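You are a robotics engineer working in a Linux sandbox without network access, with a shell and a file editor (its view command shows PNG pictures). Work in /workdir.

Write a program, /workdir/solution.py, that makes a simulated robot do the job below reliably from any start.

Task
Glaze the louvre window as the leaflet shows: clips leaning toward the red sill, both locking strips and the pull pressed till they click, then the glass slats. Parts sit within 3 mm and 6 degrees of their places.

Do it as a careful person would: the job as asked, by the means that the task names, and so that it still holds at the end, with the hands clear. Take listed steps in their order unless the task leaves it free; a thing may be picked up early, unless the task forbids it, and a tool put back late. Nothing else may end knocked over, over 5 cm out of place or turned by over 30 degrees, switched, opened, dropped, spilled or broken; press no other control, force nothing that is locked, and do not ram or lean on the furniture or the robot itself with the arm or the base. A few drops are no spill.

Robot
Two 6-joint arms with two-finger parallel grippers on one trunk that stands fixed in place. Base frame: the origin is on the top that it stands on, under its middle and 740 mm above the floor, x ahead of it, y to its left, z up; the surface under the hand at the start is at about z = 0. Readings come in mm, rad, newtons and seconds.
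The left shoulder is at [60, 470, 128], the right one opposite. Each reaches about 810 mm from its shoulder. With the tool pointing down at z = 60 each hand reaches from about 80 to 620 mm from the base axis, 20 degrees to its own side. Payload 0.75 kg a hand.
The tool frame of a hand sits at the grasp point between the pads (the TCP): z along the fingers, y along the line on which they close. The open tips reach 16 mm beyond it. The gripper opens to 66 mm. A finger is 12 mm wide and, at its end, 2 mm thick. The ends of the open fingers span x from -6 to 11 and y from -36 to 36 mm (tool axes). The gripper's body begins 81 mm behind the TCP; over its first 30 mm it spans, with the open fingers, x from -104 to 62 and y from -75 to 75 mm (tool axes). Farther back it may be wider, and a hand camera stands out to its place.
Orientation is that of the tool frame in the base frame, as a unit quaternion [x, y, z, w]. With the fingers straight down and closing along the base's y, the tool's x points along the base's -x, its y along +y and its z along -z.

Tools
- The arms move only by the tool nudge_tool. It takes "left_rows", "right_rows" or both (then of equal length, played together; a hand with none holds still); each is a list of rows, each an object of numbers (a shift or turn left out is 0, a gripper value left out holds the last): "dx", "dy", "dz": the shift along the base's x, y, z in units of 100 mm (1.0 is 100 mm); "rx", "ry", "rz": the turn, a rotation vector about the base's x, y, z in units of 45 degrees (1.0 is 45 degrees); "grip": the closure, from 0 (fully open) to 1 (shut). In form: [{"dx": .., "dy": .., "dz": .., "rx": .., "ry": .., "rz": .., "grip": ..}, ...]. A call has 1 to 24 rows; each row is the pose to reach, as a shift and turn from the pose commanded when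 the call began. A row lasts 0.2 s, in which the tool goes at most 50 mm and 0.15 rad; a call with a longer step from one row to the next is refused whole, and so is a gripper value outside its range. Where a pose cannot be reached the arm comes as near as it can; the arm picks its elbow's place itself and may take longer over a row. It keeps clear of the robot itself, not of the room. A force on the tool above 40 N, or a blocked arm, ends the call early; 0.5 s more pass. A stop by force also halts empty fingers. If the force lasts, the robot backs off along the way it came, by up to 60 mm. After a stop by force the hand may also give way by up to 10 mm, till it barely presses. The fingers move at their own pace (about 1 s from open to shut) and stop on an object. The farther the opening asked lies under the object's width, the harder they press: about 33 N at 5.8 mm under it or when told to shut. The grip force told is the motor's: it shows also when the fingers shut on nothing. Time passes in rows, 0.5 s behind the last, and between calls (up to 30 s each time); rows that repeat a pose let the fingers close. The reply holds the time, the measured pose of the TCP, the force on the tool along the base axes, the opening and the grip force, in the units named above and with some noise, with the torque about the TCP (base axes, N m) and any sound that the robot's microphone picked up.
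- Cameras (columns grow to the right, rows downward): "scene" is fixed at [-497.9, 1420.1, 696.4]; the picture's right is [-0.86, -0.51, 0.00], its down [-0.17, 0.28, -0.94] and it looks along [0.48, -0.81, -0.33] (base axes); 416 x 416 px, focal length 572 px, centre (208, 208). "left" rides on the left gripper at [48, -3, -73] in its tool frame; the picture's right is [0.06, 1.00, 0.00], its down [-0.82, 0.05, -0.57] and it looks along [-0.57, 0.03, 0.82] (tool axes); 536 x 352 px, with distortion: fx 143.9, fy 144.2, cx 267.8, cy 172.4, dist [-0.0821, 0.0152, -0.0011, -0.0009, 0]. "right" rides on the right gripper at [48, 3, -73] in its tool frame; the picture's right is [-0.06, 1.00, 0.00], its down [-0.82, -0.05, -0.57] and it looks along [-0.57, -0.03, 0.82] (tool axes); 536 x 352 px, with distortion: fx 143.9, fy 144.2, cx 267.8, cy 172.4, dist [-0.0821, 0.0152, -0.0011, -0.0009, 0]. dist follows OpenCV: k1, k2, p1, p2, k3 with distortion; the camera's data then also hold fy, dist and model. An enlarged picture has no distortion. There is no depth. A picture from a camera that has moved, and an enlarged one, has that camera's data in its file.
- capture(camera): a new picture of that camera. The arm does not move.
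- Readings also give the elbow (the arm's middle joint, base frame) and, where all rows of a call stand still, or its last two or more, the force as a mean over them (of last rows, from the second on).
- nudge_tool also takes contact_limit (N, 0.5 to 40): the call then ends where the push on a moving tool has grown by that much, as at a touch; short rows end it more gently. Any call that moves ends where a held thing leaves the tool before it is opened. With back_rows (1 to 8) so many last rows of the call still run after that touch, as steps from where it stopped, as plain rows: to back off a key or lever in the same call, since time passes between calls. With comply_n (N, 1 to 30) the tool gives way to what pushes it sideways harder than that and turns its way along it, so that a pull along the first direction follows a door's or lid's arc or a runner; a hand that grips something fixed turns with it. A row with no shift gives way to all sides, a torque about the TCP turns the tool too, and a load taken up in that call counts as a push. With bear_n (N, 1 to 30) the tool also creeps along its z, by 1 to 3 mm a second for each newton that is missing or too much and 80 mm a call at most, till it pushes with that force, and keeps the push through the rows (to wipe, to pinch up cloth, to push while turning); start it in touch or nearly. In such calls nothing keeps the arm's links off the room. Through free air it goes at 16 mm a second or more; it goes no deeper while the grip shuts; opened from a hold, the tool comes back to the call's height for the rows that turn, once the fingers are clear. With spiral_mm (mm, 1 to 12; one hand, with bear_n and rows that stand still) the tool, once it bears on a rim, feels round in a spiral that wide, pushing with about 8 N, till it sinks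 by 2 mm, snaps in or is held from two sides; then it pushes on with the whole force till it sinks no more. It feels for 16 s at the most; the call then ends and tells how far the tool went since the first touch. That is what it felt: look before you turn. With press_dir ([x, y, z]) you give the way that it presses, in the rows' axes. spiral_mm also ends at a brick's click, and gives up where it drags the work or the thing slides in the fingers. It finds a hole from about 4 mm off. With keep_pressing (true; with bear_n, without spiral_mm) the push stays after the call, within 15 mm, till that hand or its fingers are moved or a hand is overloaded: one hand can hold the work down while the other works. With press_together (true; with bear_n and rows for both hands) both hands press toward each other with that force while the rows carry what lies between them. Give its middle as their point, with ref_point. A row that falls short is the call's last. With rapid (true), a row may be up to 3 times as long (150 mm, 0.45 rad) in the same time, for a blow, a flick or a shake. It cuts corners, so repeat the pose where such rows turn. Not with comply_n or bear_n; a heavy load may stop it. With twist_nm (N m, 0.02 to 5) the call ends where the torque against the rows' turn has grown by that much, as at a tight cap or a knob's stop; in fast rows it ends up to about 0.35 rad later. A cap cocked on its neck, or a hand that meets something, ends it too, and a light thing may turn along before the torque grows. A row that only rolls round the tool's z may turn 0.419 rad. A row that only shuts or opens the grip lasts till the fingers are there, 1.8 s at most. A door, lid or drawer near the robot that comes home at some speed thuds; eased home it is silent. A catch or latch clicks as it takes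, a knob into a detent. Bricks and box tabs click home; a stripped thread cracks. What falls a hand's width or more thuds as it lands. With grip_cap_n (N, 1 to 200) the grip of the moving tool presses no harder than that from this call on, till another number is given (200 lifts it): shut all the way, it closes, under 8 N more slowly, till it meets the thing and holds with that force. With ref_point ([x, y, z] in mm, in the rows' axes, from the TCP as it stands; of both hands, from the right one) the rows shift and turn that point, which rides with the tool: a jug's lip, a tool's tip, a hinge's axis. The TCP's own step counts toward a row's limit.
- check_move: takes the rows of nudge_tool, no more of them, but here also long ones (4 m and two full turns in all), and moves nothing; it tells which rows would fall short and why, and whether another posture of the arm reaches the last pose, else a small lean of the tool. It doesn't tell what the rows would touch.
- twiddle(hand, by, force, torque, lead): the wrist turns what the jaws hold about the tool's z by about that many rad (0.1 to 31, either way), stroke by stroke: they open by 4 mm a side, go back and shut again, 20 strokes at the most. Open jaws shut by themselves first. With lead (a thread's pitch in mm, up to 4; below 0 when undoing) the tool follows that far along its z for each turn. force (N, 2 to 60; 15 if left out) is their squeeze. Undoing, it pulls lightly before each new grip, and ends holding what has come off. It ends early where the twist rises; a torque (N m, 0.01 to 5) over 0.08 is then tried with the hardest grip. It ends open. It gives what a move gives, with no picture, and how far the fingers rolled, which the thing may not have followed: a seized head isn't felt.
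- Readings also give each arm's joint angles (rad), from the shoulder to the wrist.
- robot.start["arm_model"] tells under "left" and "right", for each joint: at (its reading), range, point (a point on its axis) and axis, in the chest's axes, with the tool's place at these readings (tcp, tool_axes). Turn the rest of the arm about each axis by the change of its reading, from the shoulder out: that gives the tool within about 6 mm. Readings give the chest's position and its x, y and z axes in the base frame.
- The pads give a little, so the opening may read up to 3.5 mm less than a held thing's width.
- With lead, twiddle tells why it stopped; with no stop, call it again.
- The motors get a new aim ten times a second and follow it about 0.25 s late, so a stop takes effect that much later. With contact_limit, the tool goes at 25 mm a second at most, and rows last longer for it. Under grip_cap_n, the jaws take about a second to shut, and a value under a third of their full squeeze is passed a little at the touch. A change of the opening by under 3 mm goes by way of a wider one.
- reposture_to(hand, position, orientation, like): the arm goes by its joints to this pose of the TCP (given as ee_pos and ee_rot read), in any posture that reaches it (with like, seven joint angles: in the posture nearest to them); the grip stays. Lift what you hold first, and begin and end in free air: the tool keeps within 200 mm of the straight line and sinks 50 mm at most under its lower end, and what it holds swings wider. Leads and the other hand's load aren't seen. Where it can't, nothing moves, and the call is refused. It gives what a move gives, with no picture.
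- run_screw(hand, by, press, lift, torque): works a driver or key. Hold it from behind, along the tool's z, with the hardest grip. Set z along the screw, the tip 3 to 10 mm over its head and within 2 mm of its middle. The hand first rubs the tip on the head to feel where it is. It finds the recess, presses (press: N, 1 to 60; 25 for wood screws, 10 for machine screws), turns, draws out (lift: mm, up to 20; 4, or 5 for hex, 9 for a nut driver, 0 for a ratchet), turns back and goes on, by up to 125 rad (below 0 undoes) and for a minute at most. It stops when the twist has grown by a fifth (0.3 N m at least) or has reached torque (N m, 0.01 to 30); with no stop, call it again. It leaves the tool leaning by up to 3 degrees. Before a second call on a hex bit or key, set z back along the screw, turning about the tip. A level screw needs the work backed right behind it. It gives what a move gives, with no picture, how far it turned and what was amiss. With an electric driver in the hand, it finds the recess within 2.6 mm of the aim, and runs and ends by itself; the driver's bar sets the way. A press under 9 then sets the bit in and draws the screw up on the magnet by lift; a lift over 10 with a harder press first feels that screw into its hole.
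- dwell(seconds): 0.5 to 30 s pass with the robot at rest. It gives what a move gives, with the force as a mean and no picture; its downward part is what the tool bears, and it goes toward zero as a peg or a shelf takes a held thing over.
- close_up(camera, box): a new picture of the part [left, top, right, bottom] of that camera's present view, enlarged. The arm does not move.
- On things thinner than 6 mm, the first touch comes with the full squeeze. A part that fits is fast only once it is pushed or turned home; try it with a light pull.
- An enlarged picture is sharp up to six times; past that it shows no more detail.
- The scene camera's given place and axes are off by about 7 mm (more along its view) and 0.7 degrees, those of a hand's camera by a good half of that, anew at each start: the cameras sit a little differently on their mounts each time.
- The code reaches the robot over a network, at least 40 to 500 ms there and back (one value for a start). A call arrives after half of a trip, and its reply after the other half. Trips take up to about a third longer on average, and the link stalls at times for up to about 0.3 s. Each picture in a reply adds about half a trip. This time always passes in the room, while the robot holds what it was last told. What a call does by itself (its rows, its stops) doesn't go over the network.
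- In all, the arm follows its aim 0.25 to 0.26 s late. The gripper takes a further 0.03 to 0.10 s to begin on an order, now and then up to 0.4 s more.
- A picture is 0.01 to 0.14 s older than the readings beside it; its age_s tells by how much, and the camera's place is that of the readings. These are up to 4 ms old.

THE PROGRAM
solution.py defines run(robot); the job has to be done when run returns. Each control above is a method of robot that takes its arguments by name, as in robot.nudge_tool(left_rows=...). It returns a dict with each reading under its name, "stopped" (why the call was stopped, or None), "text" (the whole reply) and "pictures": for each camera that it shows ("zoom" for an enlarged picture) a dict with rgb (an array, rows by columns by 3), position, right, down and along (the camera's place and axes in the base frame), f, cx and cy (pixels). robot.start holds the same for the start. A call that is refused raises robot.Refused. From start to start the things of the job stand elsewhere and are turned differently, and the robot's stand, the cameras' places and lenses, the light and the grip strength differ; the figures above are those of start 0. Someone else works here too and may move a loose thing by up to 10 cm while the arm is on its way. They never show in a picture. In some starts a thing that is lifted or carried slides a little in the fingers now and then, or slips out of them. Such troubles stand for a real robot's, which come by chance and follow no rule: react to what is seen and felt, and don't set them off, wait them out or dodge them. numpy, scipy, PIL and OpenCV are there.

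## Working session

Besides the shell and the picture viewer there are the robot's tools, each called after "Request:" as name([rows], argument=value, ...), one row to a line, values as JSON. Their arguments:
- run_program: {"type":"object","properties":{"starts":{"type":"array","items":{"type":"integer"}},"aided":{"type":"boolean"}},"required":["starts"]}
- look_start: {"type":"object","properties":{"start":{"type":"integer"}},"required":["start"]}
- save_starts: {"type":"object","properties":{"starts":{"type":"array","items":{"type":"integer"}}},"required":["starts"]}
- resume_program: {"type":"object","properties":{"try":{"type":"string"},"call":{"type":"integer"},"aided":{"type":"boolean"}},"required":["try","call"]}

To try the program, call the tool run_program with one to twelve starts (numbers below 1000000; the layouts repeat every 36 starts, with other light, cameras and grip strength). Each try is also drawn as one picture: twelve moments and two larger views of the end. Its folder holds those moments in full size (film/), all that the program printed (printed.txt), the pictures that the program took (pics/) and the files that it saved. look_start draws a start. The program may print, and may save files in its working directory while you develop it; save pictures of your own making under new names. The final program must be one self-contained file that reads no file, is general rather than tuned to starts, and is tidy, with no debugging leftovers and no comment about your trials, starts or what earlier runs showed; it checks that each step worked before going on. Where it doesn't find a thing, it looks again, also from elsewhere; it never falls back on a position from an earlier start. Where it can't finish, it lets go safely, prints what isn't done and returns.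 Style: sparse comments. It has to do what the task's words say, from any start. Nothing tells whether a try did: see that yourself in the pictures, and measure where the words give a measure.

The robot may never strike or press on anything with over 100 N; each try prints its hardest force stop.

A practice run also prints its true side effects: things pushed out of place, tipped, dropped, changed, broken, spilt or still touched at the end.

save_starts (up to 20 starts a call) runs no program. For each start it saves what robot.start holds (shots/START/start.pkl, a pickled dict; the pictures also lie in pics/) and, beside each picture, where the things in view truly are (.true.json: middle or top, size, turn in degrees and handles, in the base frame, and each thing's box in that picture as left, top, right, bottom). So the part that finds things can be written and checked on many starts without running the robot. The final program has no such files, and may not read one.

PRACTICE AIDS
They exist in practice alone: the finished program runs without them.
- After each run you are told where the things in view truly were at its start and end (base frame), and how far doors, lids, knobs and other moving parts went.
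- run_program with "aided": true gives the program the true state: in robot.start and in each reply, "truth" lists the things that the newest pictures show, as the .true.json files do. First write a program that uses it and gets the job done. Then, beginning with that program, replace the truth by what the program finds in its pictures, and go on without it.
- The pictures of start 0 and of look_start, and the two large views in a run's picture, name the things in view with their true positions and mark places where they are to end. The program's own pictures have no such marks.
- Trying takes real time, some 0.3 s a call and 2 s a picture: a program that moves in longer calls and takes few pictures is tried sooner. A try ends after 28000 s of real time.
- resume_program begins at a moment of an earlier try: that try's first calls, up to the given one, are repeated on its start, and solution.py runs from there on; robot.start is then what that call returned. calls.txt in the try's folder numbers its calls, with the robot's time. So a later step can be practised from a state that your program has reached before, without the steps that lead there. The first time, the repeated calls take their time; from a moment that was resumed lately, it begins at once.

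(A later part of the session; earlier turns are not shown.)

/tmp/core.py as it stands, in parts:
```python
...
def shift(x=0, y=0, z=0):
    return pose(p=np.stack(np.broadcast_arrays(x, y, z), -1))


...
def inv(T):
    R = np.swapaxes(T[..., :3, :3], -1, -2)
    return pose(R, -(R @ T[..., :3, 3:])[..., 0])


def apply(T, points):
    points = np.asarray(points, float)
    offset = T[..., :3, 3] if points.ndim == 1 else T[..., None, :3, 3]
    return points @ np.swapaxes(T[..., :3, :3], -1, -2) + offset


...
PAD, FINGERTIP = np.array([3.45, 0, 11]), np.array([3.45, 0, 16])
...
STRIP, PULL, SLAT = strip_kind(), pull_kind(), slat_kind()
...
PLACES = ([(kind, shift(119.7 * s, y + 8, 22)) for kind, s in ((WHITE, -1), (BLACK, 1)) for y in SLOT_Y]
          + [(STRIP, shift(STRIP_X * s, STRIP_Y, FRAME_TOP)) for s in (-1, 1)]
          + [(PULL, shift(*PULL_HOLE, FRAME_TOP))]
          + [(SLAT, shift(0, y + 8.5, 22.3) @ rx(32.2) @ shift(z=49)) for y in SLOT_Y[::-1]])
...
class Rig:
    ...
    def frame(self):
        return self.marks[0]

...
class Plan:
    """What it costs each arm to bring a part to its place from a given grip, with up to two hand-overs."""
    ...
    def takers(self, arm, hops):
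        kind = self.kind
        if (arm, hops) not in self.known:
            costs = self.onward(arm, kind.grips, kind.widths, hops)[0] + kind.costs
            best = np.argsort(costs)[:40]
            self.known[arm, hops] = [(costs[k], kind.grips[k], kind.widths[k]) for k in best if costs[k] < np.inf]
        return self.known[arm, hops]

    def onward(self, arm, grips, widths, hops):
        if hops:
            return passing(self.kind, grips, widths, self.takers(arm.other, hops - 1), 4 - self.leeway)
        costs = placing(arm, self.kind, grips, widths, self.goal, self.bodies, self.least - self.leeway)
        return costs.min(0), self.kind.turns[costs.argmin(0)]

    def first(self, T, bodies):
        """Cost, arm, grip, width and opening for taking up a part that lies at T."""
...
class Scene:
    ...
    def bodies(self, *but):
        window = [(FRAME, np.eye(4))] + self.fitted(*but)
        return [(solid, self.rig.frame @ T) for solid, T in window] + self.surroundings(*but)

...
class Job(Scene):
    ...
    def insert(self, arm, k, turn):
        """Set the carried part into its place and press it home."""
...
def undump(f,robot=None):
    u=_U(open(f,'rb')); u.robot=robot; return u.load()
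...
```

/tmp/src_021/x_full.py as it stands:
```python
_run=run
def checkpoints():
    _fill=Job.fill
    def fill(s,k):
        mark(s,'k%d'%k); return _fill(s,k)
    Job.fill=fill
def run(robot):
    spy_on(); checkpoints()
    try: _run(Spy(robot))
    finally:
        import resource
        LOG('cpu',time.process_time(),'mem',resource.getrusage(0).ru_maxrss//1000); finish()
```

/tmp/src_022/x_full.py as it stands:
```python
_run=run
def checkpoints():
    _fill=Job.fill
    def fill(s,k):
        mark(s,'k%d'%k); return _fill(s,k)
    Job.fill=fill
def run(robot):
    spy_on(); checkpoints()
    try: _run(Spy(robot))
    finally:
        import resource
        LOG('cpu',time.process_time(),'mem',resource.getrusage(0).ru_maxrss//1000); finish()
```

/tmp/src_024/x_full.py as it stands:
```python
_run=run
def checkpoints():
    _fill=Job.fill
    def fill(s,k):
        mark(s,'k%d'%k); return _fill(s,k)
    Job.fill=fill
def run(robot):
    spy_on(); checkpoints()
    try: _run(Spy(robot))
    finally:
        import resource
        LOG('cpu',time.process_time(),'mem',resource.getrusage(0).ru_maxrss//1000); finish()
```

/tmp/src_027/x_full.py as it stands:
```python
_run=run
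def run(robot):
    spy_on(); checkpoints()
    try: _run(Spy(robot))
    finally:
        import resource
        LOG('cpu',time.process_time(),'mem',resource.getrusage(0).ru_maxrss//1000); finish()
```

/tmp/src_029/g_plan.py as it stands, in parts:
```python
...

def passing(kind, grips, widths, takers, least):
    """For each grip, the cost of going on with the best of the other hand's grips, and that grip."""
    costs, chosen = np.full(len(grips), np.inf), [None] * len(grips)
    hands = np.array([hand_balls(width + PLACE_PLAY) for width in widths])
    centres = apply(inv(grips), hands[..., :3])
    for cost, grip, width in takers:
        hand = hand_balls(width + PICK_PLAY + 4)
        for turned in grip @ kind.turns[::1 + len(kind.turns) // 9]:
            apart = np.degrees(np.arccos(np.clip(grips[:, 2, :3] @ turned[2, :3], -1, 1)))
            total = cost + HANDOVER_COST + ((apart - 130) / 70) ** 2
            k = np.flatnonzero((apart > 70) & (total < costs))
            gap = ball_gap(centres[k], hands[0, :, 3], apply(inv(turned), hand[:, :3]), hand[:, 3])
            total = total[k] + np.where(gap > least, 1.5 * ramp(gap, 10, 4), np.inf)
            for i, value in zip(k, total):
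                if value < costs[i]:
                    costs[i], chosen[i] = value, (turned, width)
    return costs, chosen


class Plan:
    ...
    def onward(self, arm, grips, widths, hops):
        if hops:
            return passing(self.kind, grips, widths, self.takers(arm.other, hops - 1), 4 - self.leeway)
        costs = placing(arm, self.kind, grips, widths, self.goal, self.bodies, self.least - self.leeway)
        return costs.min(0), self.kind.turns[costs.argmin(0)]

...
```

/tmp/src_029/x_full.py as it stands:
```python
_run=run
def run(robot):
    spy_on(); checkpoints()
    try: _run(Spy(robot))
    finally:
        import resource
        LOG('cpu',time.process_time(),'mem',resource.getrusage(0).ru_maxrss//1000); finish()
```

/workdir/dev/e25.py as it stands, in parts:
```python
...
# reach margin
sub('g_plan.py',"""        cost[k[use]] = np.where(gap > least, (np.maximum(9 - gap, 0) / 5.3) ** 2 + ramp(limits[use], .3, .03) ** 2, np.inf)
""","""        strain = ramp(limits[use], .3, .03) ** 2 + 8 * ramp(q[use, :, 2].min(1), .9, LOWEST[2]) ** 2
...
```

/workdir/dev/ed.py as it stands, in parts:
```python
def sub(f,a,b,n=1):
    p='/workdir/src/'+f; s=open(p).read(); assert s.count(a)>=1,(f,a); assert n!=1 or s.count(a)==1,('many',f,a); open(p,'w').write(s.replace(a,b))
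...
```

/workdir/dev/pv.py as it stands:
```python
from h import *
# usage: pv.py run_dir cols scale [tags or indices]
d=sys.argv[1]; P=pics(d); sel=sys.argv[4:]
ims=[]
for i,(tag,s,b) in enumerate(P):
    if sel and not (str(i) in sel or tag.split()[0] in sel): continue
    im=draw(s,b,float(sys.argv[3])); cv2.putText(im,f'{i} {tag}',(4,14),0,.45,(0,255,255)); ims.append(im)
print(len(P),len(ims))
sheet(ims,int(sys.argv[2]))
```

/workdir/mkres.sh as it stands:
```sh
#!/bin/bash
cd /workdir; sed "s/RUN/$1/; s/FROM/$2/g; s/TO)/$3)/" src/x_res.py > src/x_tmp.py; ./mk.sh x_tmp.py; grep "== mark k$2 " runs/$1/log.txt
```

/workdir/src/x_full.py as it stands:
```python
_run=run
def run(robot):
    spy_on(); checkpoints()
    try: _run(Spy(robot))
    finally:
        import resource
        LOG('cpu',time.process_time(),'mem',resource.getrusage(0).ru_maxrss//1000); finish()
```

```bash
cd /workdir/dev; cat > p2.py <<'EOF'
from h import *
job,n=undump('/workdir/runs/027_start114/k7.pkl')
kind,place=PLACES[7]
part=[p for p in job.parts if p.kind is STRIP and p.place is None][0]
plan=Plan(job.arms,kind,job.rig.frame@place,job.bodies())
print('least',plan.least,len(kind.grips))
cost,arm,grip,width,opening=plan.first(part.T,job.bodies(part))
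print(cost,arm.name,apply(inv(grip),PAD),inv(grip)[:3,2])
for hops in range(3):
    c,ch=plan.onward(arm,grip[None],np.array([width]),hops); print(hops,c, ch[0] and (apply(inv(ch[0][0]),PAD),inv(ch[0][0])[:3,2]) if hops else '')
for a in job.arms: print(a.name,[(round(c,1),apply(inv(g),PAD).round().tolist()) for c,g,w in plan.takers(a,0)][:40])
plan=Plan(job.arms,kind,job.rig.frame@place,job.bodies()); plan.leeway=3
print('known',list((a.name,h) for a,h in plan.known))
for d in ((0,0,0),(1,0,0),(-1,0,0),(0,0,1),(0,0,-1),(0,0,3),(0,0,-3),(3,0,0),(-3,0,0)):
    g=shift(*d)@grip
    print(d,[plan.onward(arm,g[None],np.array([21.]),h)[0] for h in range(3)])
EOF
OMP_NUM_THREADS=1 python3 p2.py; grep -E -A12 'plan 8.9' ../runs/032_start114/log.txt | cut -c1-170
```

```text
least -2 379
7.986507949604695 right [0.   8.29 7.53] [-0.   -0.64 -0.77]
0 [inf] 
1 [7.48] (array([  0.  , -29.  ,   7.73]), array([-0.  ,  0.5 , -0.87]))
2 [inf] None
left [(np.float64(1.6), [0.0, 28.0, 8.0]), (np.float64(1.9), [-0.0, 28.0, 8.0]), (np.float64(2.0), [-0.0, 28.0, 8.0]), (np.float64(2.1), [0.0, 28.0, 8.0]), (np.float64(2.1), [0.0, 35.0, 8.0]), (np.float64(2.3), [0.0, 29.0, 8.0]), (np.float64(2.3), [-0.0, 35.0, 8.0]), (np.float64(2.3), [-0.0, 28.0, 8.0]), (np.float64(2.4), [0.0, 36.0, 8.0]), (np.float64(2.4), [-0.0, 35.0, 8.0]), (np.float64(2.5), [0.0, 42.0, 8.0]), (np.float64(2.6), [0.0, 42.0, 8.0]), (np.float64(2.7), [0.0, 36.0, 8.0]), (np.float64(2.7), [-0.0, 35.0, 8.0]), (np.float64(2.7), [0.0, 29.0, 8.0]), (np.float64(2.8), [-0.0, 34.0, 8.0]), (np.float64(3.0), [0.0, 42.0, 8.0]), (np.float64(3.2), [0.0, 43.0, 8.0]), (np.float64(3.2), [0.0, 28.0, 8.0]), (np.float64(3.3), [-0.0, 41.0, 8.0]), (np.float64(3.4), [0.0, 35.0, 8.0]), (np.float64(3.4), [0.0, 29.0, 8.0]), (np.float64(3.6), [-0.0,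 42.0, 8.0]), (np.float64(3.6), [0.0, 35.0, 8.0]), (np.float64(3.7), [-0.0, 34.0, 8.0]), (np.float64(3.7), [0.0, 49.0, 8.0]), (np.float64(3.8), [-0.0, 41.0, 8.0]), (np.float64(3.8), [0.0, 49.0, 8.0]), (np.float64(3.8), [-0.0, 42.0, 8.0]), (np.float64(3.9), [-0.0, 42.0, 8.0]), (np.float64(3.9), [-0.0, 49.0, 8.0]), (np.float64(4.0), [0.0, 21.0, 8.0]), (np.float64(4.0), [0.0, 49.0, 8.0]), (np.float64(4.1), [-0.0, 49.0, 8.0]), (np.float64(4.1), [0.0, 21.0, 8.0]), (np.float64(4.2), [0.0, 22.0, 8.0]), (np.float64(4.3), [0.0, 43.0, 8.0]), (np.float64(4.3), [-0.0, 21.0, 8.0]), (np.float64(4.4), [-0.0, 27.0, 8.0]), (np.float64(4.5), [0.0, 22.0, 8.0])]
right []
known [('left', 0), ('right', 0)]
(0, 0, 0) [array([inf]), array([7.48]), array([inf])]
(1, 0, 0) [array([inf]), array([7.48]), array([inf])]
(-1, 0, 0) [array([inf]), array([7.48]), array([inf])]
(0, 0, 1) [array([inf]), array([7.48]), array([inf])]
(0, 0, -1) [array([inf]), array([7.48]), array([inf])]
(0, 0, 3) [array([inf]), array([7.48]), array([inf])]
(0, 0, -3) [array([inf]), array([7.48]), array([inf])]
(3, 0, 0) [array([inf]), array([7.48]), array([inf])]
(-3, 0, 0) [array([inf]), array([7.48]), array([inf])]
   plan 8.9 right [ 0. 36.  8.] [-0.   -0.64 -0.77] 21 34
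   #295 r approach w33.6 z49.3 miss [-1.2 -0.3 -1.1] [-0.2 -0.   0.1] F [-8. -6.  2.]
   fit approach strip q 0.89 d [1.2  0.8  0.89] [-0.13  1.39  0.3 ] pic 2
   #297 r grasp w33.6 z34.8 miss [-0.6 -1.2 -0.3] [0.1 0.  0.2] F [-7. -7.  2.]
   #298 r settle w33.6 z28.8 miss [0.1 0.7 0.6] [-0.   0.  -0.2] F [-6. -4.  2.]
   #299 r grasp w33.6 z16.2 miss [ 0.4  0.2 -0.5] [ 0.   0.2 -0. ] F [-9. -4.  4.]
   width 19.9 of 21.0
   #301 r back_off w19.9 z68.4 miss [ 0.7 -0.5  1. ] [ 0.2 -0.1  0.1] F [-1. -1. -6.]
   bring right [inf inf inf]
> lay_down #301 t601 cpu4 right
   #304 r lay_down w19.9 z17.5 miss [-0.6 -0.9  0.3] [-0.   0.2  0. ] F [2. 0. 3.]
   #306 r back_off w28.0 z44.9 miss [0.1 1.6 0.5] [-0.   0.1  0.1] F [-17.   0.   0.]
!!  the strip was not held so that it could go in
```

```bash
cd /workdir/dev; cat > /tmp/e3.py <<'EOF'
import sys; sys.path.insert(0,'/workdir/dev')
from ed import *
sub('g_plan.py','def passing(kind, grips, widths, takers, least):','def passing(kind, grips, widths, takers, leeway):')
sub('g_plan.py','np.where(gap > least, 1.5','np.where(gap > 4 - leeway, 1.5')
sub('g_plan.py','(apart > 70)','(apart > 68 - 3 * leeway)')
sub('g_plan.py','hops - 1), 4 - self.leeway)','hops - 1), self.leeway)')
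EOF
python3 /tmp/e3.py; cd /workdir;  ./mkres.sh 027_start119 6 8; grep -E '^(!!|END|> |   (seek|bring|plan|snatch|examine))|heard' runs/027_start119/log.txt | awk '/fill #363/,/fill .* 8$/' | cut -c1-170
```

```text
2246 solution.py
== mark k6 call 363
> fill #363 t732 cpu60 6
> pick #363 t732 cpu60
> locate #363 t732 cpu61 ('strip', [356.0, -358.0, 15.0])
   seek strip 0.85 [ 354.  -359.6   16.9] tilt 2 low 6.7 pic 66
   plan 4.3 right [ -0. -29.   8.] [ 0.    0.5  -0.87] 21 34
   bring right [3.92]
> insert #378 t764 cpu62 right 6
!!  the strip does not go in
> recover #448 t882 cpu66
   examine 0.93 [-0.16  0.81 -4.12  0.14 -1.31 -0.15] pic 90
   bring right [ 9.56   inf 10.86]
> insert #461 t905 cpu68 right 6
!!  the frame is not where it was
> recover #517 t1016 cpu72
   examine 0.96 [-1.31 -0.59 -3.25 -0.68  2.83  0.02] pic 117
   bring right [  inf   inf 10.34]
> hand_over #531 t1047 cpu75 right
   bring left [ inf 9.34]
> hand_over #545 t1083 cpu76 left
   bring right [2.96]
> insert #560 t1112 cpu77 right 6
> press #576 t1136 cpu78 ('strip', [350.0, 36.0, 43.0])
   #582 nudge_tool | None | heard: snap
END 6 0.84 off 1.7 apart 3.0 turned 2.2 [-0.05 -0.55  1.61  0.33  2.15 -0.25] 1 pic 127
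> fill #587 t1162 cpu79 7
> pick #587 t1162 cpu79
> locate #587 t1162 cpu79 ('strip', [356.0, -305.0, 16.0])
   seek strip 0.89 [ 353.4 -305.2   15.3] tilt 1 low 5.2 pic 129
   plan 1.6 right [ 0. 28.  8.] [-0. -0. -1.] 21 34
   bring right [1.41]
> insert #602 t1194 cpu80 right 7
   #617 nudge_tool | None | heard: snap
END 7 0.86 off 1.4 apart 4.2 turned 1.5 [ 0.56  0.64 -1.03 -0.81  0.93 -0.81] 2 pic 137
> fill #622 t1223 cpu82 8
```

Request:
resume_program(try="027_start119", call=363)

```text
start 119: the program ran to its end; ended at 929 s after 94 calls; force stops 0; side effects: none; picture: runs/033_start119/film.png
truly, at the start (base frame, mm): louvre window frame middle [396.0, -88.0, 20.0], turned -89.0 degrees; slat clip middle [338.0, -573.0, 13.0], turned -39.0 degrees; slat clip middle [370.0, -455.0, 14.0], turned -90.0 degrees; slat clip middle [535.0, -298.0, 11.0], turned 169.0 degrees; slat clip middle [311.0, -402.0, 12.0], turned 122.0 degrees; slat clip middle [47.0, -244.0, 11.0], turned -114.0 degrees; slat clip middle [115.0, -601.0, 11.0], turned -90.0 degrees; glass slat middle [255.0, 215.0, 51.0], turned -90.0 degrees; glass slat middle [315.0, 215.0, 51.0], turned -90.0 degrees; glass slat middle [375.0, 215.0, 51.0], turned -90.0 degrees; locking strip middle [355.0, -308.0, 16.0], turned -90.0 degrees; locking strip middle [355.0, -362.0, 16.0], turned -90.0 degrees; brass pull middle [628.0, -380.0, 18.0], turned -161.0 degrees
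truly, at the end (base frame, mm): louvre window frame middle [396.0, -88.0, 20.0], turned -90.0 degrees; slat clip middle [405.0, 31.0, 52.0], turned -90.0 degrees; slat clip middle [480.0, 32.0, 52.0], turned -90.0 degrees; slat clip middle [330.0, 31.0, 52.0], turned -90.0 degrees; slat clip middle [407.0, -206.0, 52.0], turned -90.0 degrees; slat clip middle [332.0, -207.0, 52.0], turned -90.0 degrees; slat clip middle [482.0, -205.0, 52.0], turned -90.0 degrees; glass slat middle [255.0, 215.0, 51.0], turned -90.0 degrees; glass slat middle [315.0, 215.0, 51.0], turned -90.0 degrees; glass slat middle [375.0, 215.0, 51.0], turned -90.0 degrees; locking strip middle [403.0, -221.0, 42.0], turned 91.0 degrees; locking strip middle [401.0, 47.0, 42.0], turned 90.0 degrees; brass pull middle [628.0, -380.0, 18.0], turned -161.0 degrees
done 2
```

```bash
cd /workdir; grep -E '^(!!|END|> |   (seek|bring|plan|snatch|examine))|heard' runs/033_start119/log.txt | cut -c1-170; ./mk.sh x_full.py; rm -rf /tmp/src_034; cp -r src /tmp/src_034
```

```text
> fill #363 t732 cpu2 6
> pick #363 t732 cpu2
> locate #363 t732 cpu2 ('strip', [356.0, -358.0, 15.0])
   seek strip 0.93 [ 353.3 -359.7   15.2] tilt 1 low 4.4 pic 0
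   plan 4.1 right [ -0. -29.   8.] [ 0.    0.5  -0.87] 21 34
   bring right [3.93]
> insert #378 t766 cpu4 right 6
> press #396 t795 cpu5 ('strip', [397.0, 50.0, 41.0])
   #402 nudge_tool | None | heard: snap
END 6 0.87 off 1.5 apart 2.4 turned 2.4 [ 0.11 -0.5   1.44 -0.19  2.4  -0.09] 1 pic 8
> fill #407 t821 cpu6 7
> pick #407 t821 cpu6
> locate #407 t821 cpu7 ('strip', [356.0, -305.0, 16.0])
   seek strip 0.88 [ 354.6 -305.4   15.1] tilt 2 low 4.4 pic 10
   plan 1.6 right [ 0. 28.  8.] [-0. -0. -1.] 21 34
   bring right [1.41]
> insert #422 t854 cpu9 right 7
> press #443 t893 cpu10 ('strip', [402.0, -219.0, 41.0])
   #448 nudge_tool | None | heard: snap
END 7 0.92 off 0.5 apart 1.5 turned 1.4 [-0.28  0.07 -0.48  0.25  1.35 -0.12] 2 pic 18
> finish #454 t918 cpu11
2245 solution.py
```

Request:
run_program(starts=[146,147,148,151,152,158,160,161,164,172])

```text
start 146: the program ran to its end; ended at 965 s after 496 calls; force stops 0; side effects: none; picture: runs/034_start146/film.png
truly, at the start (base frame, mm): louvre window frame middle [319.0, 74.0, 20.0], turned 179.0 degrees; slat clip middle [144.0, -274.0, 11.0], turned -20.0 degrees; slat clip middle [246.0, -279.0, 13.0], turned -71.0 degrees; slat clip middle [654.0, -146.0, 11.0], turned -45.0 degrees; slat clip middle [88.0, -223.0, 11.0], turned -9.0 degrees; slat clip middle [452.0, -404.0, 11.0], turned -86.0 degrees; slat clip middle [538.0, -32.0, 11.0], turned 30.0 degrees; glass slat middle [255.0, 415.0, 51.0], turned -90.0 degrees; glass slat middle [315.0, 415.0, 51.0], turned -90.0 degrees; glass slat middle [375.0, 415.0, 51.0], turned -90.0 degrees; locking strip middle [355.0, -108.0, 16.0], turned -90.0 degrees; locking strip middle [390.0, -191.0, 15.0], turned -91.0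 degrees; brass pull middle [279.0, -341.0, 21.0], turned -111.0 degrees; leaflet middle [678.0, 187.0, 133.0], turned -90.0 degrees
truly, at the end (base frame, mm): louvre window frame middle [321.0, 79.0, 20.0], turned 178.0 degrees; slat clip middle [438.0, -9.0, 52.0], turned 178.0 degrees; slat clip middle [442.0, 141.0, 52.0], turned 178.0 degrees; slat clip middle [440.0, 66.0, 52.0], turned 178.0 degrees; slat clip middle [202.0, 72.0, 52.0], turned 179.0 degrees; slat clip middle [204.0, 147.0, 52.0], turned 179.0 degrees; slat clip middle [200.0, -3.0, 52.0], turned 179.0 degrees; glass slat middle [324.0, 151.0, 63.0], turned 178.0 degrees; glass slat middle [321.0, 76.0, 63.0], turned 178.0 degrees; glass slat middle [319.0, 1.0, 63.0], turned 178.0 degrees; locking strip middle [187.0, 77.0, 42.0], turned -2.0 degrees; locking strip middle [455.0, 69.0, 42.0], turned -1.0 degrees; brass pull middle [324.0, 202.0, 49.0], turned 10.0 degrees
The window is glazed.

start 147: the program ran to its end; ended at 1070 s after 543 calls; force stops 0; side effects: none; picture: runs/034_start147/film.png
truly, at the start (base frame, mm): louvre window frame middle [397.0, 112.0, 20.0], turned -95.0 degrees; slat clip middle [323.0, -399.0, 11.0], turned 145.0 degrees; slat clip middle [63.0, -179.0, 11.0], turned -178.0 degrees; slat clip middle [108.0, 59.0, 11.0], turned 60.0 degrees; slat clip middle [365.0, -214.0, 12.0], turned 172.0 degrees; slat clip middle [155.0, -55.0, 11.0], turned -83.0 degrees; slat clip middle [246.0, -248.0, 12.0], turned 80.0 degrees; glass slat middle [255.0, 415.0, 51.0], turned -90.0 degrees; glass slat middle [315.0, 415.0, 51.0], turned -90.0 degrees; glass slat middle [375.0, 415.0, 51.0], turned -90.0 degrees; locking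 strip middle [416.0, -105.0, 15.0], turned -89.0 degrees; locking strip middle [355.0, -162.0, 16.0], turned -90.0 degrees; brass pull middle [545.0, -239.0, 18.0], turned 82.0 degrees; leaflet middle [674.0, 88.0, 133.0], turned -92.0 degrees
truly, at the end (base frame, mm): louvre window frame middle [396.0, 116.0, 20.0], turned -96.0 degrees; slat clip middle [419.0, 233.0, 52.0], turned -96.0 degrees; slat clip middle [493.0, 225.0, 52.0], turned -96.0 degrees; slat clip middle [344.0, 241.0, 52.0], turned -96.0 degrees; slat clip middle [319.0, 4.0, 52.0], turned -96.0 degrees; slat clip middle [393.0, -4.0, 52.0], turned -96.0 degrees; slat clip middle [468.0, -12.0, 52.0], turned -96.0 degrees; glass slat middle [324.0, 124.0, 63.0], turned 84.0 degrees; glass slat middle [399.0, 115.0, 63.0], turned -96.0 degrees; glass slat middle [473.0, 107.0, 63.0], turned -96.0 degrees; locking strip middle [388.0, -18.0, 42.0], turned -96.0 degrees; locking strip middle [416.0, 248.0, 42.0], turned 84.0 degrees; brass pull middle [274.0, 129.0, 49.0], turned -128.0 degrees
The window is glazed.

start 148: the program ran to its end; ended at 1115 s after 553 calls; force stops 0; side effects: none; picture: runs/034_start148/film.png
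truly, at the start (base frame, mm): louvre window frame middle [385.0, 167.0, 20.0], turned -180.0 degrees; slat clip middle [91.0, -284.0, 11.0], turned 5.0 degrees; slat clip middle [475.0, -210.0, 11.0], turned 160.0 degrees; slat clip middle [147.0, -172.0, 11.0], turned -110.0 degrees; slat clip middle [413.0, -195.0, 13.0], turned 139.0 degrees; slat clip middle [302.0, -372.0, 11.0], turned -87.0 degrees; slat clip middle [127.0, 29.0, 11.0], turned 35.0 degrees; glass slat middle [255.0, 465.0, 51.0], turned -90.0 degrees; glass slat middle [315.0, 465.0, 51.0], turned -90.0 degrees; glass slat middle [375.0, 465.0, 51.0], turned -90.0 degrees; locking strip middle [355.0, -58.0, 16.0], turned -90.0 degrees; locking strip middle [355.0, -112.0, 16.0], turned -90.0 degrees; brass pull middle [508.0, -14.0, 18.0], turned -171.0 degrees; leaflet middle [678.0, 143.0, 133.0], turned -93.0 degrees
truly, at the end (base frame, mm): louvre window frame middle [388.0, 168.0, 20.0], turned 180.0 degrees; slat clip middle [506.0, 83.0, 52.0], turned 180.0 degrees; slat clip middle [507.0, 158.0, 52.0], turned 180.0 degrees; slat clip middle [507.0, 233.0, 52.0], turned 180.0 degrees; slat clip middle [269.0, 83.0, 52.0], turned 180.0 degrees; slat clip middle [269.0, 158.0, 52.0], turned 180.0 degrees; slat clip middle [269.0, 233.0, 52.0], turned 180.0 degrees; glass slat middle [388.0, 240.0, 63.0], turned 180.0 degrees; glass slat middle [388.0, 165.0, 63.0], turned 180.0 degrees; glass slat middle [388.0, 90.0, 63.0], turned 180.0 degrees; locking strip middle [522.0, 162.0, 42.0], turned 180.0 degrees; locking strip middle [254.0, 162.0, 42.0], turned 0.0 degrees; brass pull middle [388.0, 291.0, 49.0], turned -77.0 degrees
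The window is glazed.

start 151: the program crashed; ended at 29 s after 15 calls; force stops 0; side effects: none; picture: runs/034_start151/film.png
truly, at the start (base frame, mm): louvre window frame middle [385.0, 2.0, 20.0], turned -95.0 degrees; slat clip middle [161.0, -342.0, 11.0], turned -118.0 degrees; slat clip middle [45.0, -89.0, 11.0], turned -152.0 degrees; slat clip middle [485.0, -394.0, 11.0], turned -154.0 degrees; slat clip middle [428.0, -509.0, 11.0], turned 91.0 degrees; slat clip middle [261.0, -462.0, 13.0], turned 103.0 degrees; slat clip middle [525.0, -302.0, 11.0], turned -133.0 degrees; glass slat middle [255.0, 315.0, 51.0], turned -90.0 degrees; glass slat middle [315.0, 315.0, 51.0], turned -90.0 degrees; glass slat middle [375.0, 315.0, 51.0], turned -90.0 degrees; locking strip middle [355.0, -208.0, 16.0], turned -90.0 degrees; locking strip middle [253.0, -279.0, 16.0], turned -93.0 degrees; brass pull middle [334.0, -451.0, 18.0], turned 102.0 degrees; leaflet middle [676.0, -65.0, 133.0], turned -85.0 degrees
truly, at the end (base frame, mm): louvre window frame middle [385.0, 2.0, 20.0], turned -95.0 degrees; slat clip middle [161.0, -342.0, 11.0], turned -118.0 degrees; slat clip middle [45.0, -89.0, 11.0], turned -152.0 degrees; slat clip middle [485.0, -394.0, 11.0], turned -154.0 degrees; slat clip middle [428.0, -509.0, 11.0], turned 91.0 degrees; slat clip middle [261.0, -462.0, 13.0], turned 103.0 degrees; slat clip middle [525.0, -302.0, 11.0], turned -133.0 degrees; glass slat middle [255.0, 315.0, 51.0], turned -90.0 degrees; glass slat middle [315.0, 315.0, 51.0], turned -90.0 degrees; glass slat middle [375.0, 315.0, 51.0], turned -90.0 degrees; locking strip middle [355.0, -208.0, 16.0], turned -90.0 degrees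; locking strip middle [253.0, -279.0, 16.0], turned -93.0 degrees; brass pull middle [334.0, -451.0, 18.0], turned 102.0 degrees; leaflet middle [676.0, -65.0, 133.0], turned -85.0 degrees
Traceback (most recent call last):
  File "solution.py", line 2242, in run
    try: _run(Spy(robot))
         ~~~~^^^^^^^^^^^^
  File "solution.py", line 2133, in run
    job.take_stock()
    ~~~~~~~~~~~~~~^^
  File "solution.py", line 1592, in take_stock
    rig.calibrate(shots)
    ~~~~~~~~~~~~~^^^^^^^
  File "solution.py", line 1332, in calibrate
    arm.table, arm.errors = table_colour(own), np.zeros(23)
                            ~~~~~~~~~~~~^^^^^
  File "solution.py", line 582, in table_colour
    pixels = np.concatenate([shot.smooth()[:200:3, ::3].reshape(-1, 3) for shot in shots]) + 3
             ~~~~~~~~~~~~~~^^^^^^^^^^^^^^^^^^^^^^^^^^^^^^^^^^^^^^^^^^^^^^^^^^^^^^^^^^^^^^^
ValueError: need at least one array to concatenate

start 152: the program ran to its end; ended at 1108 s after 530 calls; force stops 0; side effects: none; picture: runs/034_start152/film.png
truly, at the start (base frame, mm): louvre window frame middle [343.0, 99.0, 20.0], turned -91.0 degrees; slat clip middle [108.0, 58.0, 11.0], turned -99.0 degrees; slat clip middle [264.0, -316.0, 37.0], turned -61.0 degrees; slat clip middle [578.0, -279.0, 11.0], turned -22.0 degrees; slat clip middle [125.0, -214.0, 11.0], turned -96.0 degrees; slat clip middle [588.0, -189.0, 11.0], turned -49.0 degrees; slat clip middle [244.0, -386.0, 11.0], turned -135.0 degrees; glass slat middle [255.0, 415.0, 51.0], turned -90.0 degrees; glass slat middle [315.0, 415.0, 51.0], turned -90.0 degrees; glass slat middle [375.0, 415.0, 51.0], turned -90.0 degrees; locking strip middle [355.0, -108.0, 16.0], turned -90.0 degrees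; locking strip middle [355.0, -162.0, 16.0], turned -90.0 degrees; brass pull middle [520.0, -392.0, 18.0], turned -173.0 degrees; leaflet middle [685.0, 146.0, 133.0], turned -89.0 degrees
truly, at the end (base frame, mm): louvre window frame middle [343.0, 98.0, 20.0], turned -91.0 degrees; slat clip middle [280.0, 218.0, 52.0], turned -91.0 degrees; slat clip middle [355.0, 217.0, 52.0], turned -91.0 degrees; slat clip middle [430.0, 216.0, 52.0], turned -91.0 degrees; slat clip middle [276.0, -20.0, 52.0], turned -91.0 degrees; slat clip middle [426.0, -22.0, 52.0], turned -91.0 degrees; slat clip middle [351.0, -21.0, 52.0], turned -91.0 degrees; glass slat middle [271.0, 99.0, 63.0], turned 89.0 degrees; glass slat middle [421.0, 97.0, 63.0], turned 89.0 degrees; glass slat middle [346.0, 98.0, 63.0], turned 89.0 degrees; locking strip middle [351.0, 232.0, 42.0], turned 89.0 degrees; locking strip middle [347.0, -36.0, 42.0], turned 89.0 degrees; brass pull middle [220.0, 100.0, 49.0], turned 108.0 degrees
The window is glazed.

start 158: the program ran to its end; ended at 1087 s after 543 calls; force stops 0; side effects: none; picture: runs/034_start158/film.png
truly, at the start (base frame, mm): louvre window frame middle [400.0, 73.0, 20.0], turned -176.0 degrees; slat clip middle [99.0, -231.0, 11.0], turned 122.0 degrees; slat clip middle [480.0, -316.0, 11.0], turned -73.0 degrees; slat clip middle [147.0, -128.0, 11.0], turned 43.0 degrees; slat clip middle [129.0, 52.0, 11.0], turned 141.0 degrees; slat clip middle [298.0, -271.0, 16.0], turned -142.0 degrees; slat clip middle [156.0, -307.0, 11.0], turned 104.0 degrees; glass slat middle [255.0, 415.0, 51.0], turned -90.0 degrees; glass slat middle [315.0, 415.0, 51.0], turned -90.0 degrees; glass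 slat middle [375.0, 415.0, 51.0], turned -90.0 degrees; locking strip middle [355.0, -108.0, 16.0], turned -90.0 degrees; locking strip middle [355.0, -162.0, 16.0], turned -90.0 degrees; brass pull middle [371.0, -209.0, 18.0], turned 5.0 degrees
truly, at the end (base frame, mm): louvre window frame middle [399.0, 72.0, 20.0], turned -176.0 degrees; slat clip middle [514.0, 146.0, 52.0], turned -176.0 degrees; slat clip middle [524.0, -4.0, 52.0], turned -176.0 degrees; slat clip middle [519.0, 71.0, 52.0], turned -176.0 degrees; slat clip middle [277.0, 128.0, 52.0], turned -176.0 degrees; slat clip middle [287.0, -21.0, 52.0], turned -176.0 degrees; slat clip middle [282.0, 53.0, 52.0], turned -176.0 degrees; glass slat middle [395.0, 144.0, 63.0], turned -176.0 degrees; glass slat middle [400.0, 70.0, 63.0], turned 4.0 degrees; glass slat middle [405.0, -5.0, 63.0], turned -176.0 degrees; locking strip middle [266.0, 56.0, 42.0], turned -176.0 degrees; locking strip middle [533.0, 76.0, 42.0], turned 4.0 degrees; brass pull middle [390.0, 195.0, 49.0], turned -45.0 degrees
The window is glazed.

start 160: the program ran to its end; ended at 1211 s after 575 calls; force stops 0; side effects: none; picture: runs/034_start160/film.png
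truly, at the start (base frame, mm): louvre window frame middle [381.0, 87.0, 20.0], turned -87.0 degrees; slat clip middle [554.0, -282.0, 11.0], turned -60.0 degrees; slat clip middle [452.0, -332.0, 13.0], turned 144.0 degrees; slat clip middle [380.0, -167.0, 13.0], turned -93.0 degrees; slat clip middle [340.0, -187.0, 12.0], turned 55.0 degrees; slat clip middle [572.0, -364.0, 11.0], turned 7.0 degrees; slat clip middle [288.0, -198.0, 11.0], turned 91.0 degrees; glass slat middle [255.0, 415.0, 51.0], turned -90.0 degrees; glass slat middle [315.0, 415.0, 51.0], turned -90.0 degrees; glass slat middle [375.0, 415.0, 51.0], turned -90.0 degrees; locking strip middle [355.0, -108.0, 16.0], turned -90.0 degrees; locking strip middle [578.0, -172.0, 13.0], turned 87.0 degrees; brass pull middle [409.0, -437.0, 18.0], turned 36.0 degrees; leaflet middle [666.0, 174.0, 133.0], turned -86.0 degrees
truly, at the end (base frame, mm): louvre window frame middle [383.0, 85.0, 20.0], turned -86.0 degrees; slat clip middle [310.0, 200.0, 52.0], turned -87.0 degrees; slat clip middle [385.0, 204.0, 52.0], turned -86.0 degrees; slat clip middle [460.0, 209.0, 52.0], turned -86.0 degrees; slat clip middle [325.0, -37.0, 52.0], turned -86.0 degrees; slat clip middle [400.0, -33.0, 52.0], turned -86.0 degrees; slat clip middle [475.0, -28.0, 52.0], turned -86.0 degrees; glass slat middle [310.0, 81.0, 63.0], turned 94.0 degrees; glass slat middle [385.0, 85.0, 63.0], turned 94.0 degrees; glass slat middle [460.0, 90.0, 63.0], turned 94.0 degrees; locking strip middle [397.0, -48.0, 42.0], turned 93.0 degrees; locking strip middle [380.0, 219.0, 42.0], turned -86.0 degrees; brass pull middle [260.0, 78.0, 49.0], turned -127.0 degrees
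The window is glazed.

start 161: the program ran to its end; ended at 1133 s after 532 calls; force stops 0; side effects: none; picture: runs/034_start161/film.png
truly, at the start (base frame, mm): louvre window frame middle [341.0, 106.0, 20.0], turned -87.0 degrees; slat clip middle [150.0, -316.0, 11.0], turned -48.0 degrees; slat clip middle [320.0, -270.0, 14.0], turned -74.0 degrees; slat clip middle [157.0, -88.0, 11.0], turned 3.0 degrees; slat clip middle [322.0, -353.0, 13.0], turned 93.0 degrees; slat clip middle [597.0, -187.0, 13.0], turned 95.0 degrees; slat clip middle [624.0, -220.0, 11.0], turned 144.0 degrees; glass slat middle [255.0, 415.0, 51.0], turned -90.0 degrees; glass slat middle [315.0, 415.0, 51.0], turned -90.0 degrees; glass slat middle [375.0, 415.0, 51.0], turned -90.0 degrees; locking strip middle [538.0, 88.0, 10.0], turned 5.0 degrees; locking strip middle [355.0, -162.0, 16.0], turned -90.0 degrees; brass pull middle [490.0, -340.0, 18.0], turned -120.0 degrees; leaflet middle [674.0, 78.0, 133.0], turned -90.0 degrees
truly, at the end (base frame, mm): louvre window frame middle [342.0, 105.0, 20.0], turned -87.0 degrees; slat clip middle [271.0, 220.0, 52.0], turned -87.0 degrees; slat clip middle [346.0, 224.0, 52.0], turned -87.0 degrees; slat clip middle [421.0, 228.0, 52.0], turned -87.0 degrees; slat clip middle [358.0, -13.0, 52.0], turned -87.0 degrees; slat clip middle [283.0, -17.0, 52.0], turned -86.0 degrees; slat clip middle [433.0, -10.0, 52.0], turned -87.0 degrees; glass slat middle [270.0, 101.0, 63.0], turned 93.0 degrees; glass slat middle [420.0, 109.0, 63.0], turned -87.0 degrees; glass slat middle [345.0, 105.0, 63.0], turned 93.0 degrees; locking strip middle [355.0, -29.0, 42.0], turned 93.0 degrees; locking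 strip middle [342.0, 239.0, 42.0], turned 93.0 degrees; brass pull middle [219.0, 99.0, 49.0], turned -155.0 degrees
The window is glazed.

start 164: the program ran to its end; ended at 2094 s after 941 calls; force stops 0; side effects: none; picture: runs/034_start164/film.png
truly, at the start (base frame, mm): louvre window frame middle [399.0, 92.0, 20.0], turned -89.0 degrees; slat clip middle [392.0, -173.0, 13.0], turned 69.0 degrees; slat clip middle [490.0, -308.0, 11.0], turned -7.0 degrees; slat clip middle [315.0, -381.0, 11.0], turned -108.0 degrees; slat clip middle [569.0, -401.0, 11.0], turned 37.0 degrees; slat clip middle [551.0, -263.0, 11.0], turned 3.0 degrees; slat clip middle [164.0, -309.0, 11.0], turned -136.0 degrees; glass slat middle [255.0, 415.0, 51.0], turned -90.0 degrees; glass slat middle [315.0, 415.0, 51.0], turned -90.0 degrees; glass slat middle [375.0, 415.0, 51.0], turned -90.0 degrees; locking strip middle [355.0, -108.0, 16.0], turned -90.0 degrees; locking strip middle [151.0, 173.0, 10.0], turned -150.0 degrees; brass pull middle [542.0, -169.0, 18.0], turned 28.0 degrees; leaflet middle [679.0, 81.0, 133.0], turned -90.0 degrees
truly, at the end (base frame, mm): louvre window frame middle [407.0, 74.0, 20.0], turned -92.0 degrees; slat clip middle [496.0, 190.0, 52.0], turned -92.0 degrees; slat clip middle [347.0, 194.0, 52.0], turned -91.0 degrees; slat clip middle [421.0, 192.0, 52.0], turned -92.0 degrees; slat clip middle [338.0, -43.0, 52.0], turned -92.0 degrees; slat clip middle [488.0, -48.0, 52.0], turned -92.0 degrees; slat clip middle [413.0, -45.0, 52.0], turned -92.0 degrees; glass slat middle [335.0, 75.0, 63.0], turned 88.0 degrees; glass slat middle [410.0, 74.0, 63.0], turned 88.0 degrees; glass slat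 middle [485.0, 71.0, 63.0], turned -92.0 degrees; locking strip middle [418.0, 208.0, 42.0], turned -92.0 degrees; locking strip middle [409.0, -60.0, 42.0], turned 88.0 degrees; brass pull middle [284.0, 78.0, 49.0], turned 154.0 degrees
The window is glazed.

start 172: the program ran to its end; ended at 750 s after 285 calls; force stops 0; side effects: none; picture: runs/034_start172/film.png
truly, at the start (base frame, mm): louvre window frame middle [346.0, 102.0, 20.0], turned 1.0 degrees; slat clip middle [413.0, -316.0, 12.0], turned 56.0 degrees; slat clip middle [318.0, -210.0, 15.0], turned 102.0 degrees; slat clip middle [148.0, -252.0, 11.0], turned -68.0 degrees; slat clip middle [128.0, -121.0, 11.0], turned -60.0 degrees; slat clip middle [156.0, -355.0, 11.0], turned -6.0 degrees; slat clip middle [615.0, -238.0, 11.0], turned -20.0 degrees; glass slat middle [255.0, 415.0, 51.0], turned -90.0 degrees; glass slat middle [315.0, 415.0, 51.0], turned -90.0 degrees; glass slat middle [375.0, 415.0, 51.0], turned -90.0 degrees; locking strip middle [355.0, -108.0, 16.0], turned -90.0 degrees; locking strip middle [355.0, -162.0, 16.0], turned -90.0 degrees; brass pull middle [302.0, -411.0, 18.0], turned -27.0 degrees; leaflet middle [684.0, 65.0, 133.0], turned -92.0 degrees
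truly, at the end (base frame, mm): louvre window frame middle [346.0, 102.0, 20.0], turned 1.0 degrees; slat clip middle [500.0, -451.0, 11.0], turned 89.0 degrees; slat clip middle [318.0, -210.0, 15.0], turned 102.0 degrees; slat clip middle [229.0, 35.0, 52.0], turned 1.0 degrees; slat clip middle [128.0, -121.0, 11.0], turned -60.0 degrees; slat clip middle [156.0, -355.0, 11.0], turned -6.0 degrees; slat clip middle [615.0, -238.0, 11.0], turned -20.0 degrees; glass slat middle [255.0, 415.0, 51.0], turned -90.0 degrees; glass slat middle [315.0, 415.0, 51.0], turned -90.0 degrees; glass slat middle [375.0, 415.0, 51.0], turned -90.0 degrees; locking strip middle [355.0, -108.0, 16.0], turned -90.0 degrees; locking strip middle [355.0, -162.0, 16.0], turned -90.0 degrees; brass pull middle [302.0, -411.0, 18.0], turned -27.0 degrees
Stopped: the fingers did not close on the white clip. Not fitted: white clip, white clip, black clip, black clip, black clip, strip, strip, pull, slat, slat, slat
```

```bash
cd /workdir; cat runs/034_start151/log.txt | cut -c1-330; cat runs/034_start151/calls.txt; for s in 146 147 148 152 158 160 161; do echo == $s; grep -E '^!!' runs/034_start$s/log.txt | sort | uniq -c; done
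```

```text
!!  no free path for the left arm
!!  no free path for the left arm
!!  no free path for the left arm
!!  no free path for the left arm
!!  no free path for the left arm
!!  no free path for the left arm
cpu 4.210782759 mem 158
1 0.8 s reposture_to
2 1.7 s reposture_to
3 4.0 s nudge_tool
4 4.2 s close_up
5 6.5 s nudge_tool
6 6.8 s close_up
7 9.7 s nudge_tool
8 9.9 s close_up
9 15.0 s nudge_tool
10 15.2 s close_up
11 19.1 s nudge_tool
12 19.3 s close_up
13 25.0 s nudge_tool
14 28.4 s nudge_tool
15 28.6 s close_up
== 146
      1 !!  the black clip had to be moved into the open
== 147
      1 !!  the black clip had to be moved into the open
      1 !!  the black clip is not made out in the hand
== 148
      1 !!  the frame is not where it was
      1 !!  the pull had to be moved into the open
      1 !!  the white clip is not made out in the hand
== 152
      1 !!  the frame is not where it was
== 158
      1 !!  the black clip had to be moved into the open
      1 !!  the strip is not made out in the hand
== 160
      1 !!  the black clip had to be moved into the open
      1 !!  the white clip had to be moved into the open
      1 !!  the white clip is not made out in the hand
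== 161
      1 !!  no free path for the right arm
      1 !!  the black clip is not made out in the hand
```

```bash
cd /workdir; grep -E '^(!!|END|> |   (seek|bring|plan|snatch|examine|width|find|holder))|heard' runs/034_start172/log.txt | cut -c1-150
```

```text
   find slat 0.90 0.92 [379. 414.  50.]
   find slat 0.89 0.84 [319. 415.  53.]
   find slat 0.86 0.90 [260. 415.  52.]
   find strip 0.48 0.84 [ 355. -164.   17.]
   find strip 0.45 0.90 [ 354. -110.   14.]
   find pull 0.75 0.82 [ 298. -415.   18.]
   find white clip 0.61 0.87 [ 316. -211.   21.]
   find white clip 0.58 0.84 [ 147. -252.   16.]
   find white clip 0.56 0.80 [ 411. -319.   16.]
   find black clip 0.58 0.79 [ 615. -243.   11.]
   find black clip 0.53 0.63 [ 153. -353.    8.]
   find black clip 0.53 0.88 [ 127. -120.   12.]
   holder SLAT_RACK 0.27 [325. 419.]
   holder PULL_RACK 0.63 [ 479. -204.]
   holder STRIP_RACK 0.08 [ 471. -370.]
> fill #28 t53 cpu35 0
> pick #28 t53 cpu35
> locate #28 t53 cpu36 ('white clip', [180.0, -238.0, 19.0])
   seek white clip 0.92 [ 145.5 -252.1   13.2] tilt 67 low 2.0 pic 0
   plan 5.7 right [  8. -19.  33.] [-0. -1.  0.] 15 28
   width 14.3 of 15.0
   bring right [ inf 5.83]
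> hand_over #44 t121 cpu38 right
   width 13.9 of 15.0
   bring left [0.43]
> insert #58 t155 cpu39 left 0
END 0 0.84 off 1.5 apart 2.2 turned 1.7 [ 0.14  0.09  1.3  -0.37 -1.    1.33] 0 pic 9
> fill #73 t183 cpu39 1
> pick #73 t183 cpu39
> locate #73 t183 cpu40 ('white clip', [382.0, -300.0, 22.0])
   seek white clip 0.88 [ 410.2 -318.5   16.5] tilt 68 low 4.5 pic 11
   plan 11.3 right [  8. -22.  44.] [-0.   -0.71 -0.71] 15 28
   width 13.9 of 15.0
   bring right [ inf 6.73]
> hand_over #86 t213 cpu42 right
   width 21.8 of 15.0
!!  the fingers did not close on the white clip
> recover #95 t238 cpu42
   examine 0.81 [ 0.62  0.26  0.43 -0.79  0.12 -0.71] pic 17
   bring right [ inf 7.48]
> hand_over #102 t256 cpu43 right
   width 21.4 of 15.0
!!  the fingers did not close on the white clip
> recover #113 t289 cpu43
   examine 0.75 [ 0.89 -0.55 -0.36 -0.24  0.11 -0.3 ] pic 21
   bring right [ inf 7.47]
> hand_over #118 t299 cpu45 right
   width 22.8 of 15.0
!!  the fingers did not close on the white clip
> recover #128 t329 cpu45
   examine 0.80 [ 0.6  -0.49 -0.94 -0.76  0.14 -0.6 ] pic 25
   bring right [ inf 7.54]
> hand_over #134 t342 cpu47 right
   width 21.1 of 15.0
!!  the fingers did not close on the white clip
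> recover #144 t369 cpu47
   examine 0.76 [ 0.7   0.1  -0.58  0.17 -0.01 -0.34] pic 29
   bring right [ inf 6.77]
> hand_over #149 t378 cpu49 right
!!  the fingers met something at the white clip
> recover #159 t403 cpu49
   examine 0.89 [ 0.03 -0.05 -0.34  0.93  0.99 -1.11] pic 33
   bring right [ inf 7.52]
> hand_over #165 t417 cpu50 right
   width 21.8 of 15.0
!!  the fingers did not close on the white clip
> recover #177 t454 cpu51
   examine 0.83 [ 0.61 -0.62  0.18 -1.34 -0.28  0.76] pic 37
   bring right [ inf 7.51]
> hand_over #183 t468 cpu53 right
   width 22.4 of 15.0
!!  the fingers did not close on the white clip
> recover #195 t507 cpu54
   examine 0.77 [-0.24 -0.56 -1.13 -0.89  0.44 -0.91] pic 41
   bring right [ inf 6.79]
> hand_over #201 t521 cpu56 right
   width 25.8 of 15.0
!!  the fingers did not close on the white clip
> recover #212 t554 cpu56
   examine 0.88 [ 1.02  0.44  0.23  1.22  0.14 -0.47] pic 45
   bring right [inf 7.5]
> hand_over #218 t567 cpu58 right
   width 22.4 of 15.0
!!  the fingers did not close on the white clip
> recover #228 t596 cpu58
   examine 0.80 [-0.37 -0.8   0.45 -0.27 -0.37  0.71] pic 49
   bring right [ inf 6.78]
> hand_over #234 t610 cpu59 right
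   width 24.5 of 15.0
!!  the fingers did not close on the white clip
> recover #244 t639 cpu60
   examine 0.84 [ 0.6   0.01  0.32 -0.48  0.33 -1.09] pic 53
   bring right [ inf 7.51]
> hand_over #249 t648 cpu61 right
   width 23.5 of 15.0
!!  the fingers did not close on the white clip
> recover #260 t681 cpu63
!!  no free path for the left arm
   examine 0.78 [-0.48 -0.42 -1.42 -1.23  0.49 -0.94] pic 57
   bring right [ inf 7.51]
> hand_over #266 t696 cpu66 right
   width 22.8 of 15.0
!!  the fingers did not close on the white clip
> finish #278 t727 cpu67
> lay_down #279 t730 cpu67 right
```

```bash
cd /workdir; sed -n '/hand_over #86/,/hand_over #118/p' runs/034_start172/log.txt | cut -c1-170; cd dev; python3 pv.py 034_start172 3 1 15 16 17 18 19 20
```

```text
> hand_over #86 t213 cpu42 right
   fit check_grip white clip q 0.86 d [ 0.31  0.12 -0.39] [ 0.07  0.67 -1.03] pic 15
   fit approach white clip q 0.75 d [-0.67  0.27  0.82] [-0.83 -0.46 -0.19] pic 16
   #91 l grasp w28.2 z173.4 miss [ 0.6 -0.3 -0.7] [-0.2  0.1 -0. ] F [-3.  8. -2.]
   #92 l settle w28.2 z166.1 miss [ 1.5 -0.   0.1] [-0.1  0.1 -0.1] F [ 1. -2.  4.]
   #93 l grasp w28.2 z152.8 miss [ 1.6 -0.1  0.4] [-0.  -0.  -0.1] F [ 2. -1.  4.]
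   width 21.8 of 15.0
!!  the fingers did not close on the white clip
> recover #95 t238 cpu42
   #97 l back_off w28.6 z187.7 miss [ 0.4  1.2 -2. ] [-0.2  0.  -0.4] F [-1.  0. -6.]
   examine 0.81 [ 0.62  0.26  0.43 -0.79  0.12 -0.71] pic 17
   bring right [ inf 7.48]
> hand_over #102 t256 cpu43 right
   fit check_grip white clip q 0.80 d [0.03 0.32 0.71] [ 0.9   0.49 -1.24] pic 19
   fit approach white clip q 0.70 d [0.56 2.07 0.47] [-0.7  -0.42  0.21] pic 20
   #109 l grasp w27.5 z164.5 miss [-0.6 -0.4 -0.4] [0.1 0.1 0.2] F [ 2. -2.  5.]
   #110 l settle w27.5 z158.1 miss [-0.2  0.4  0.2] [-0.  -0.   0.1] F [ 1. -1.  4.]
   #111 l grasp w27.5 z146.5 miss [0.3 0.1 0.3] [-0.   0.3  0.1] F [ 2. -2.  5.]
   width 21.4 of 15.0
!!  the fingers did not close on the white clip
> recover #113 t289 cpu43
   #115 l back_off w27.5 z179.3 miss [-0.5 -0.5  0.2] [ 0. -0.  0.] F [ 0. -1. -5.]
   examine 0.75 [ 0.89 -0.55 -0.36 -0.24  0.11 -0.3 ] pic 21
   bring right [ inf 7.47]
> hand_over #118 t299 cpu45 right
61 6
```

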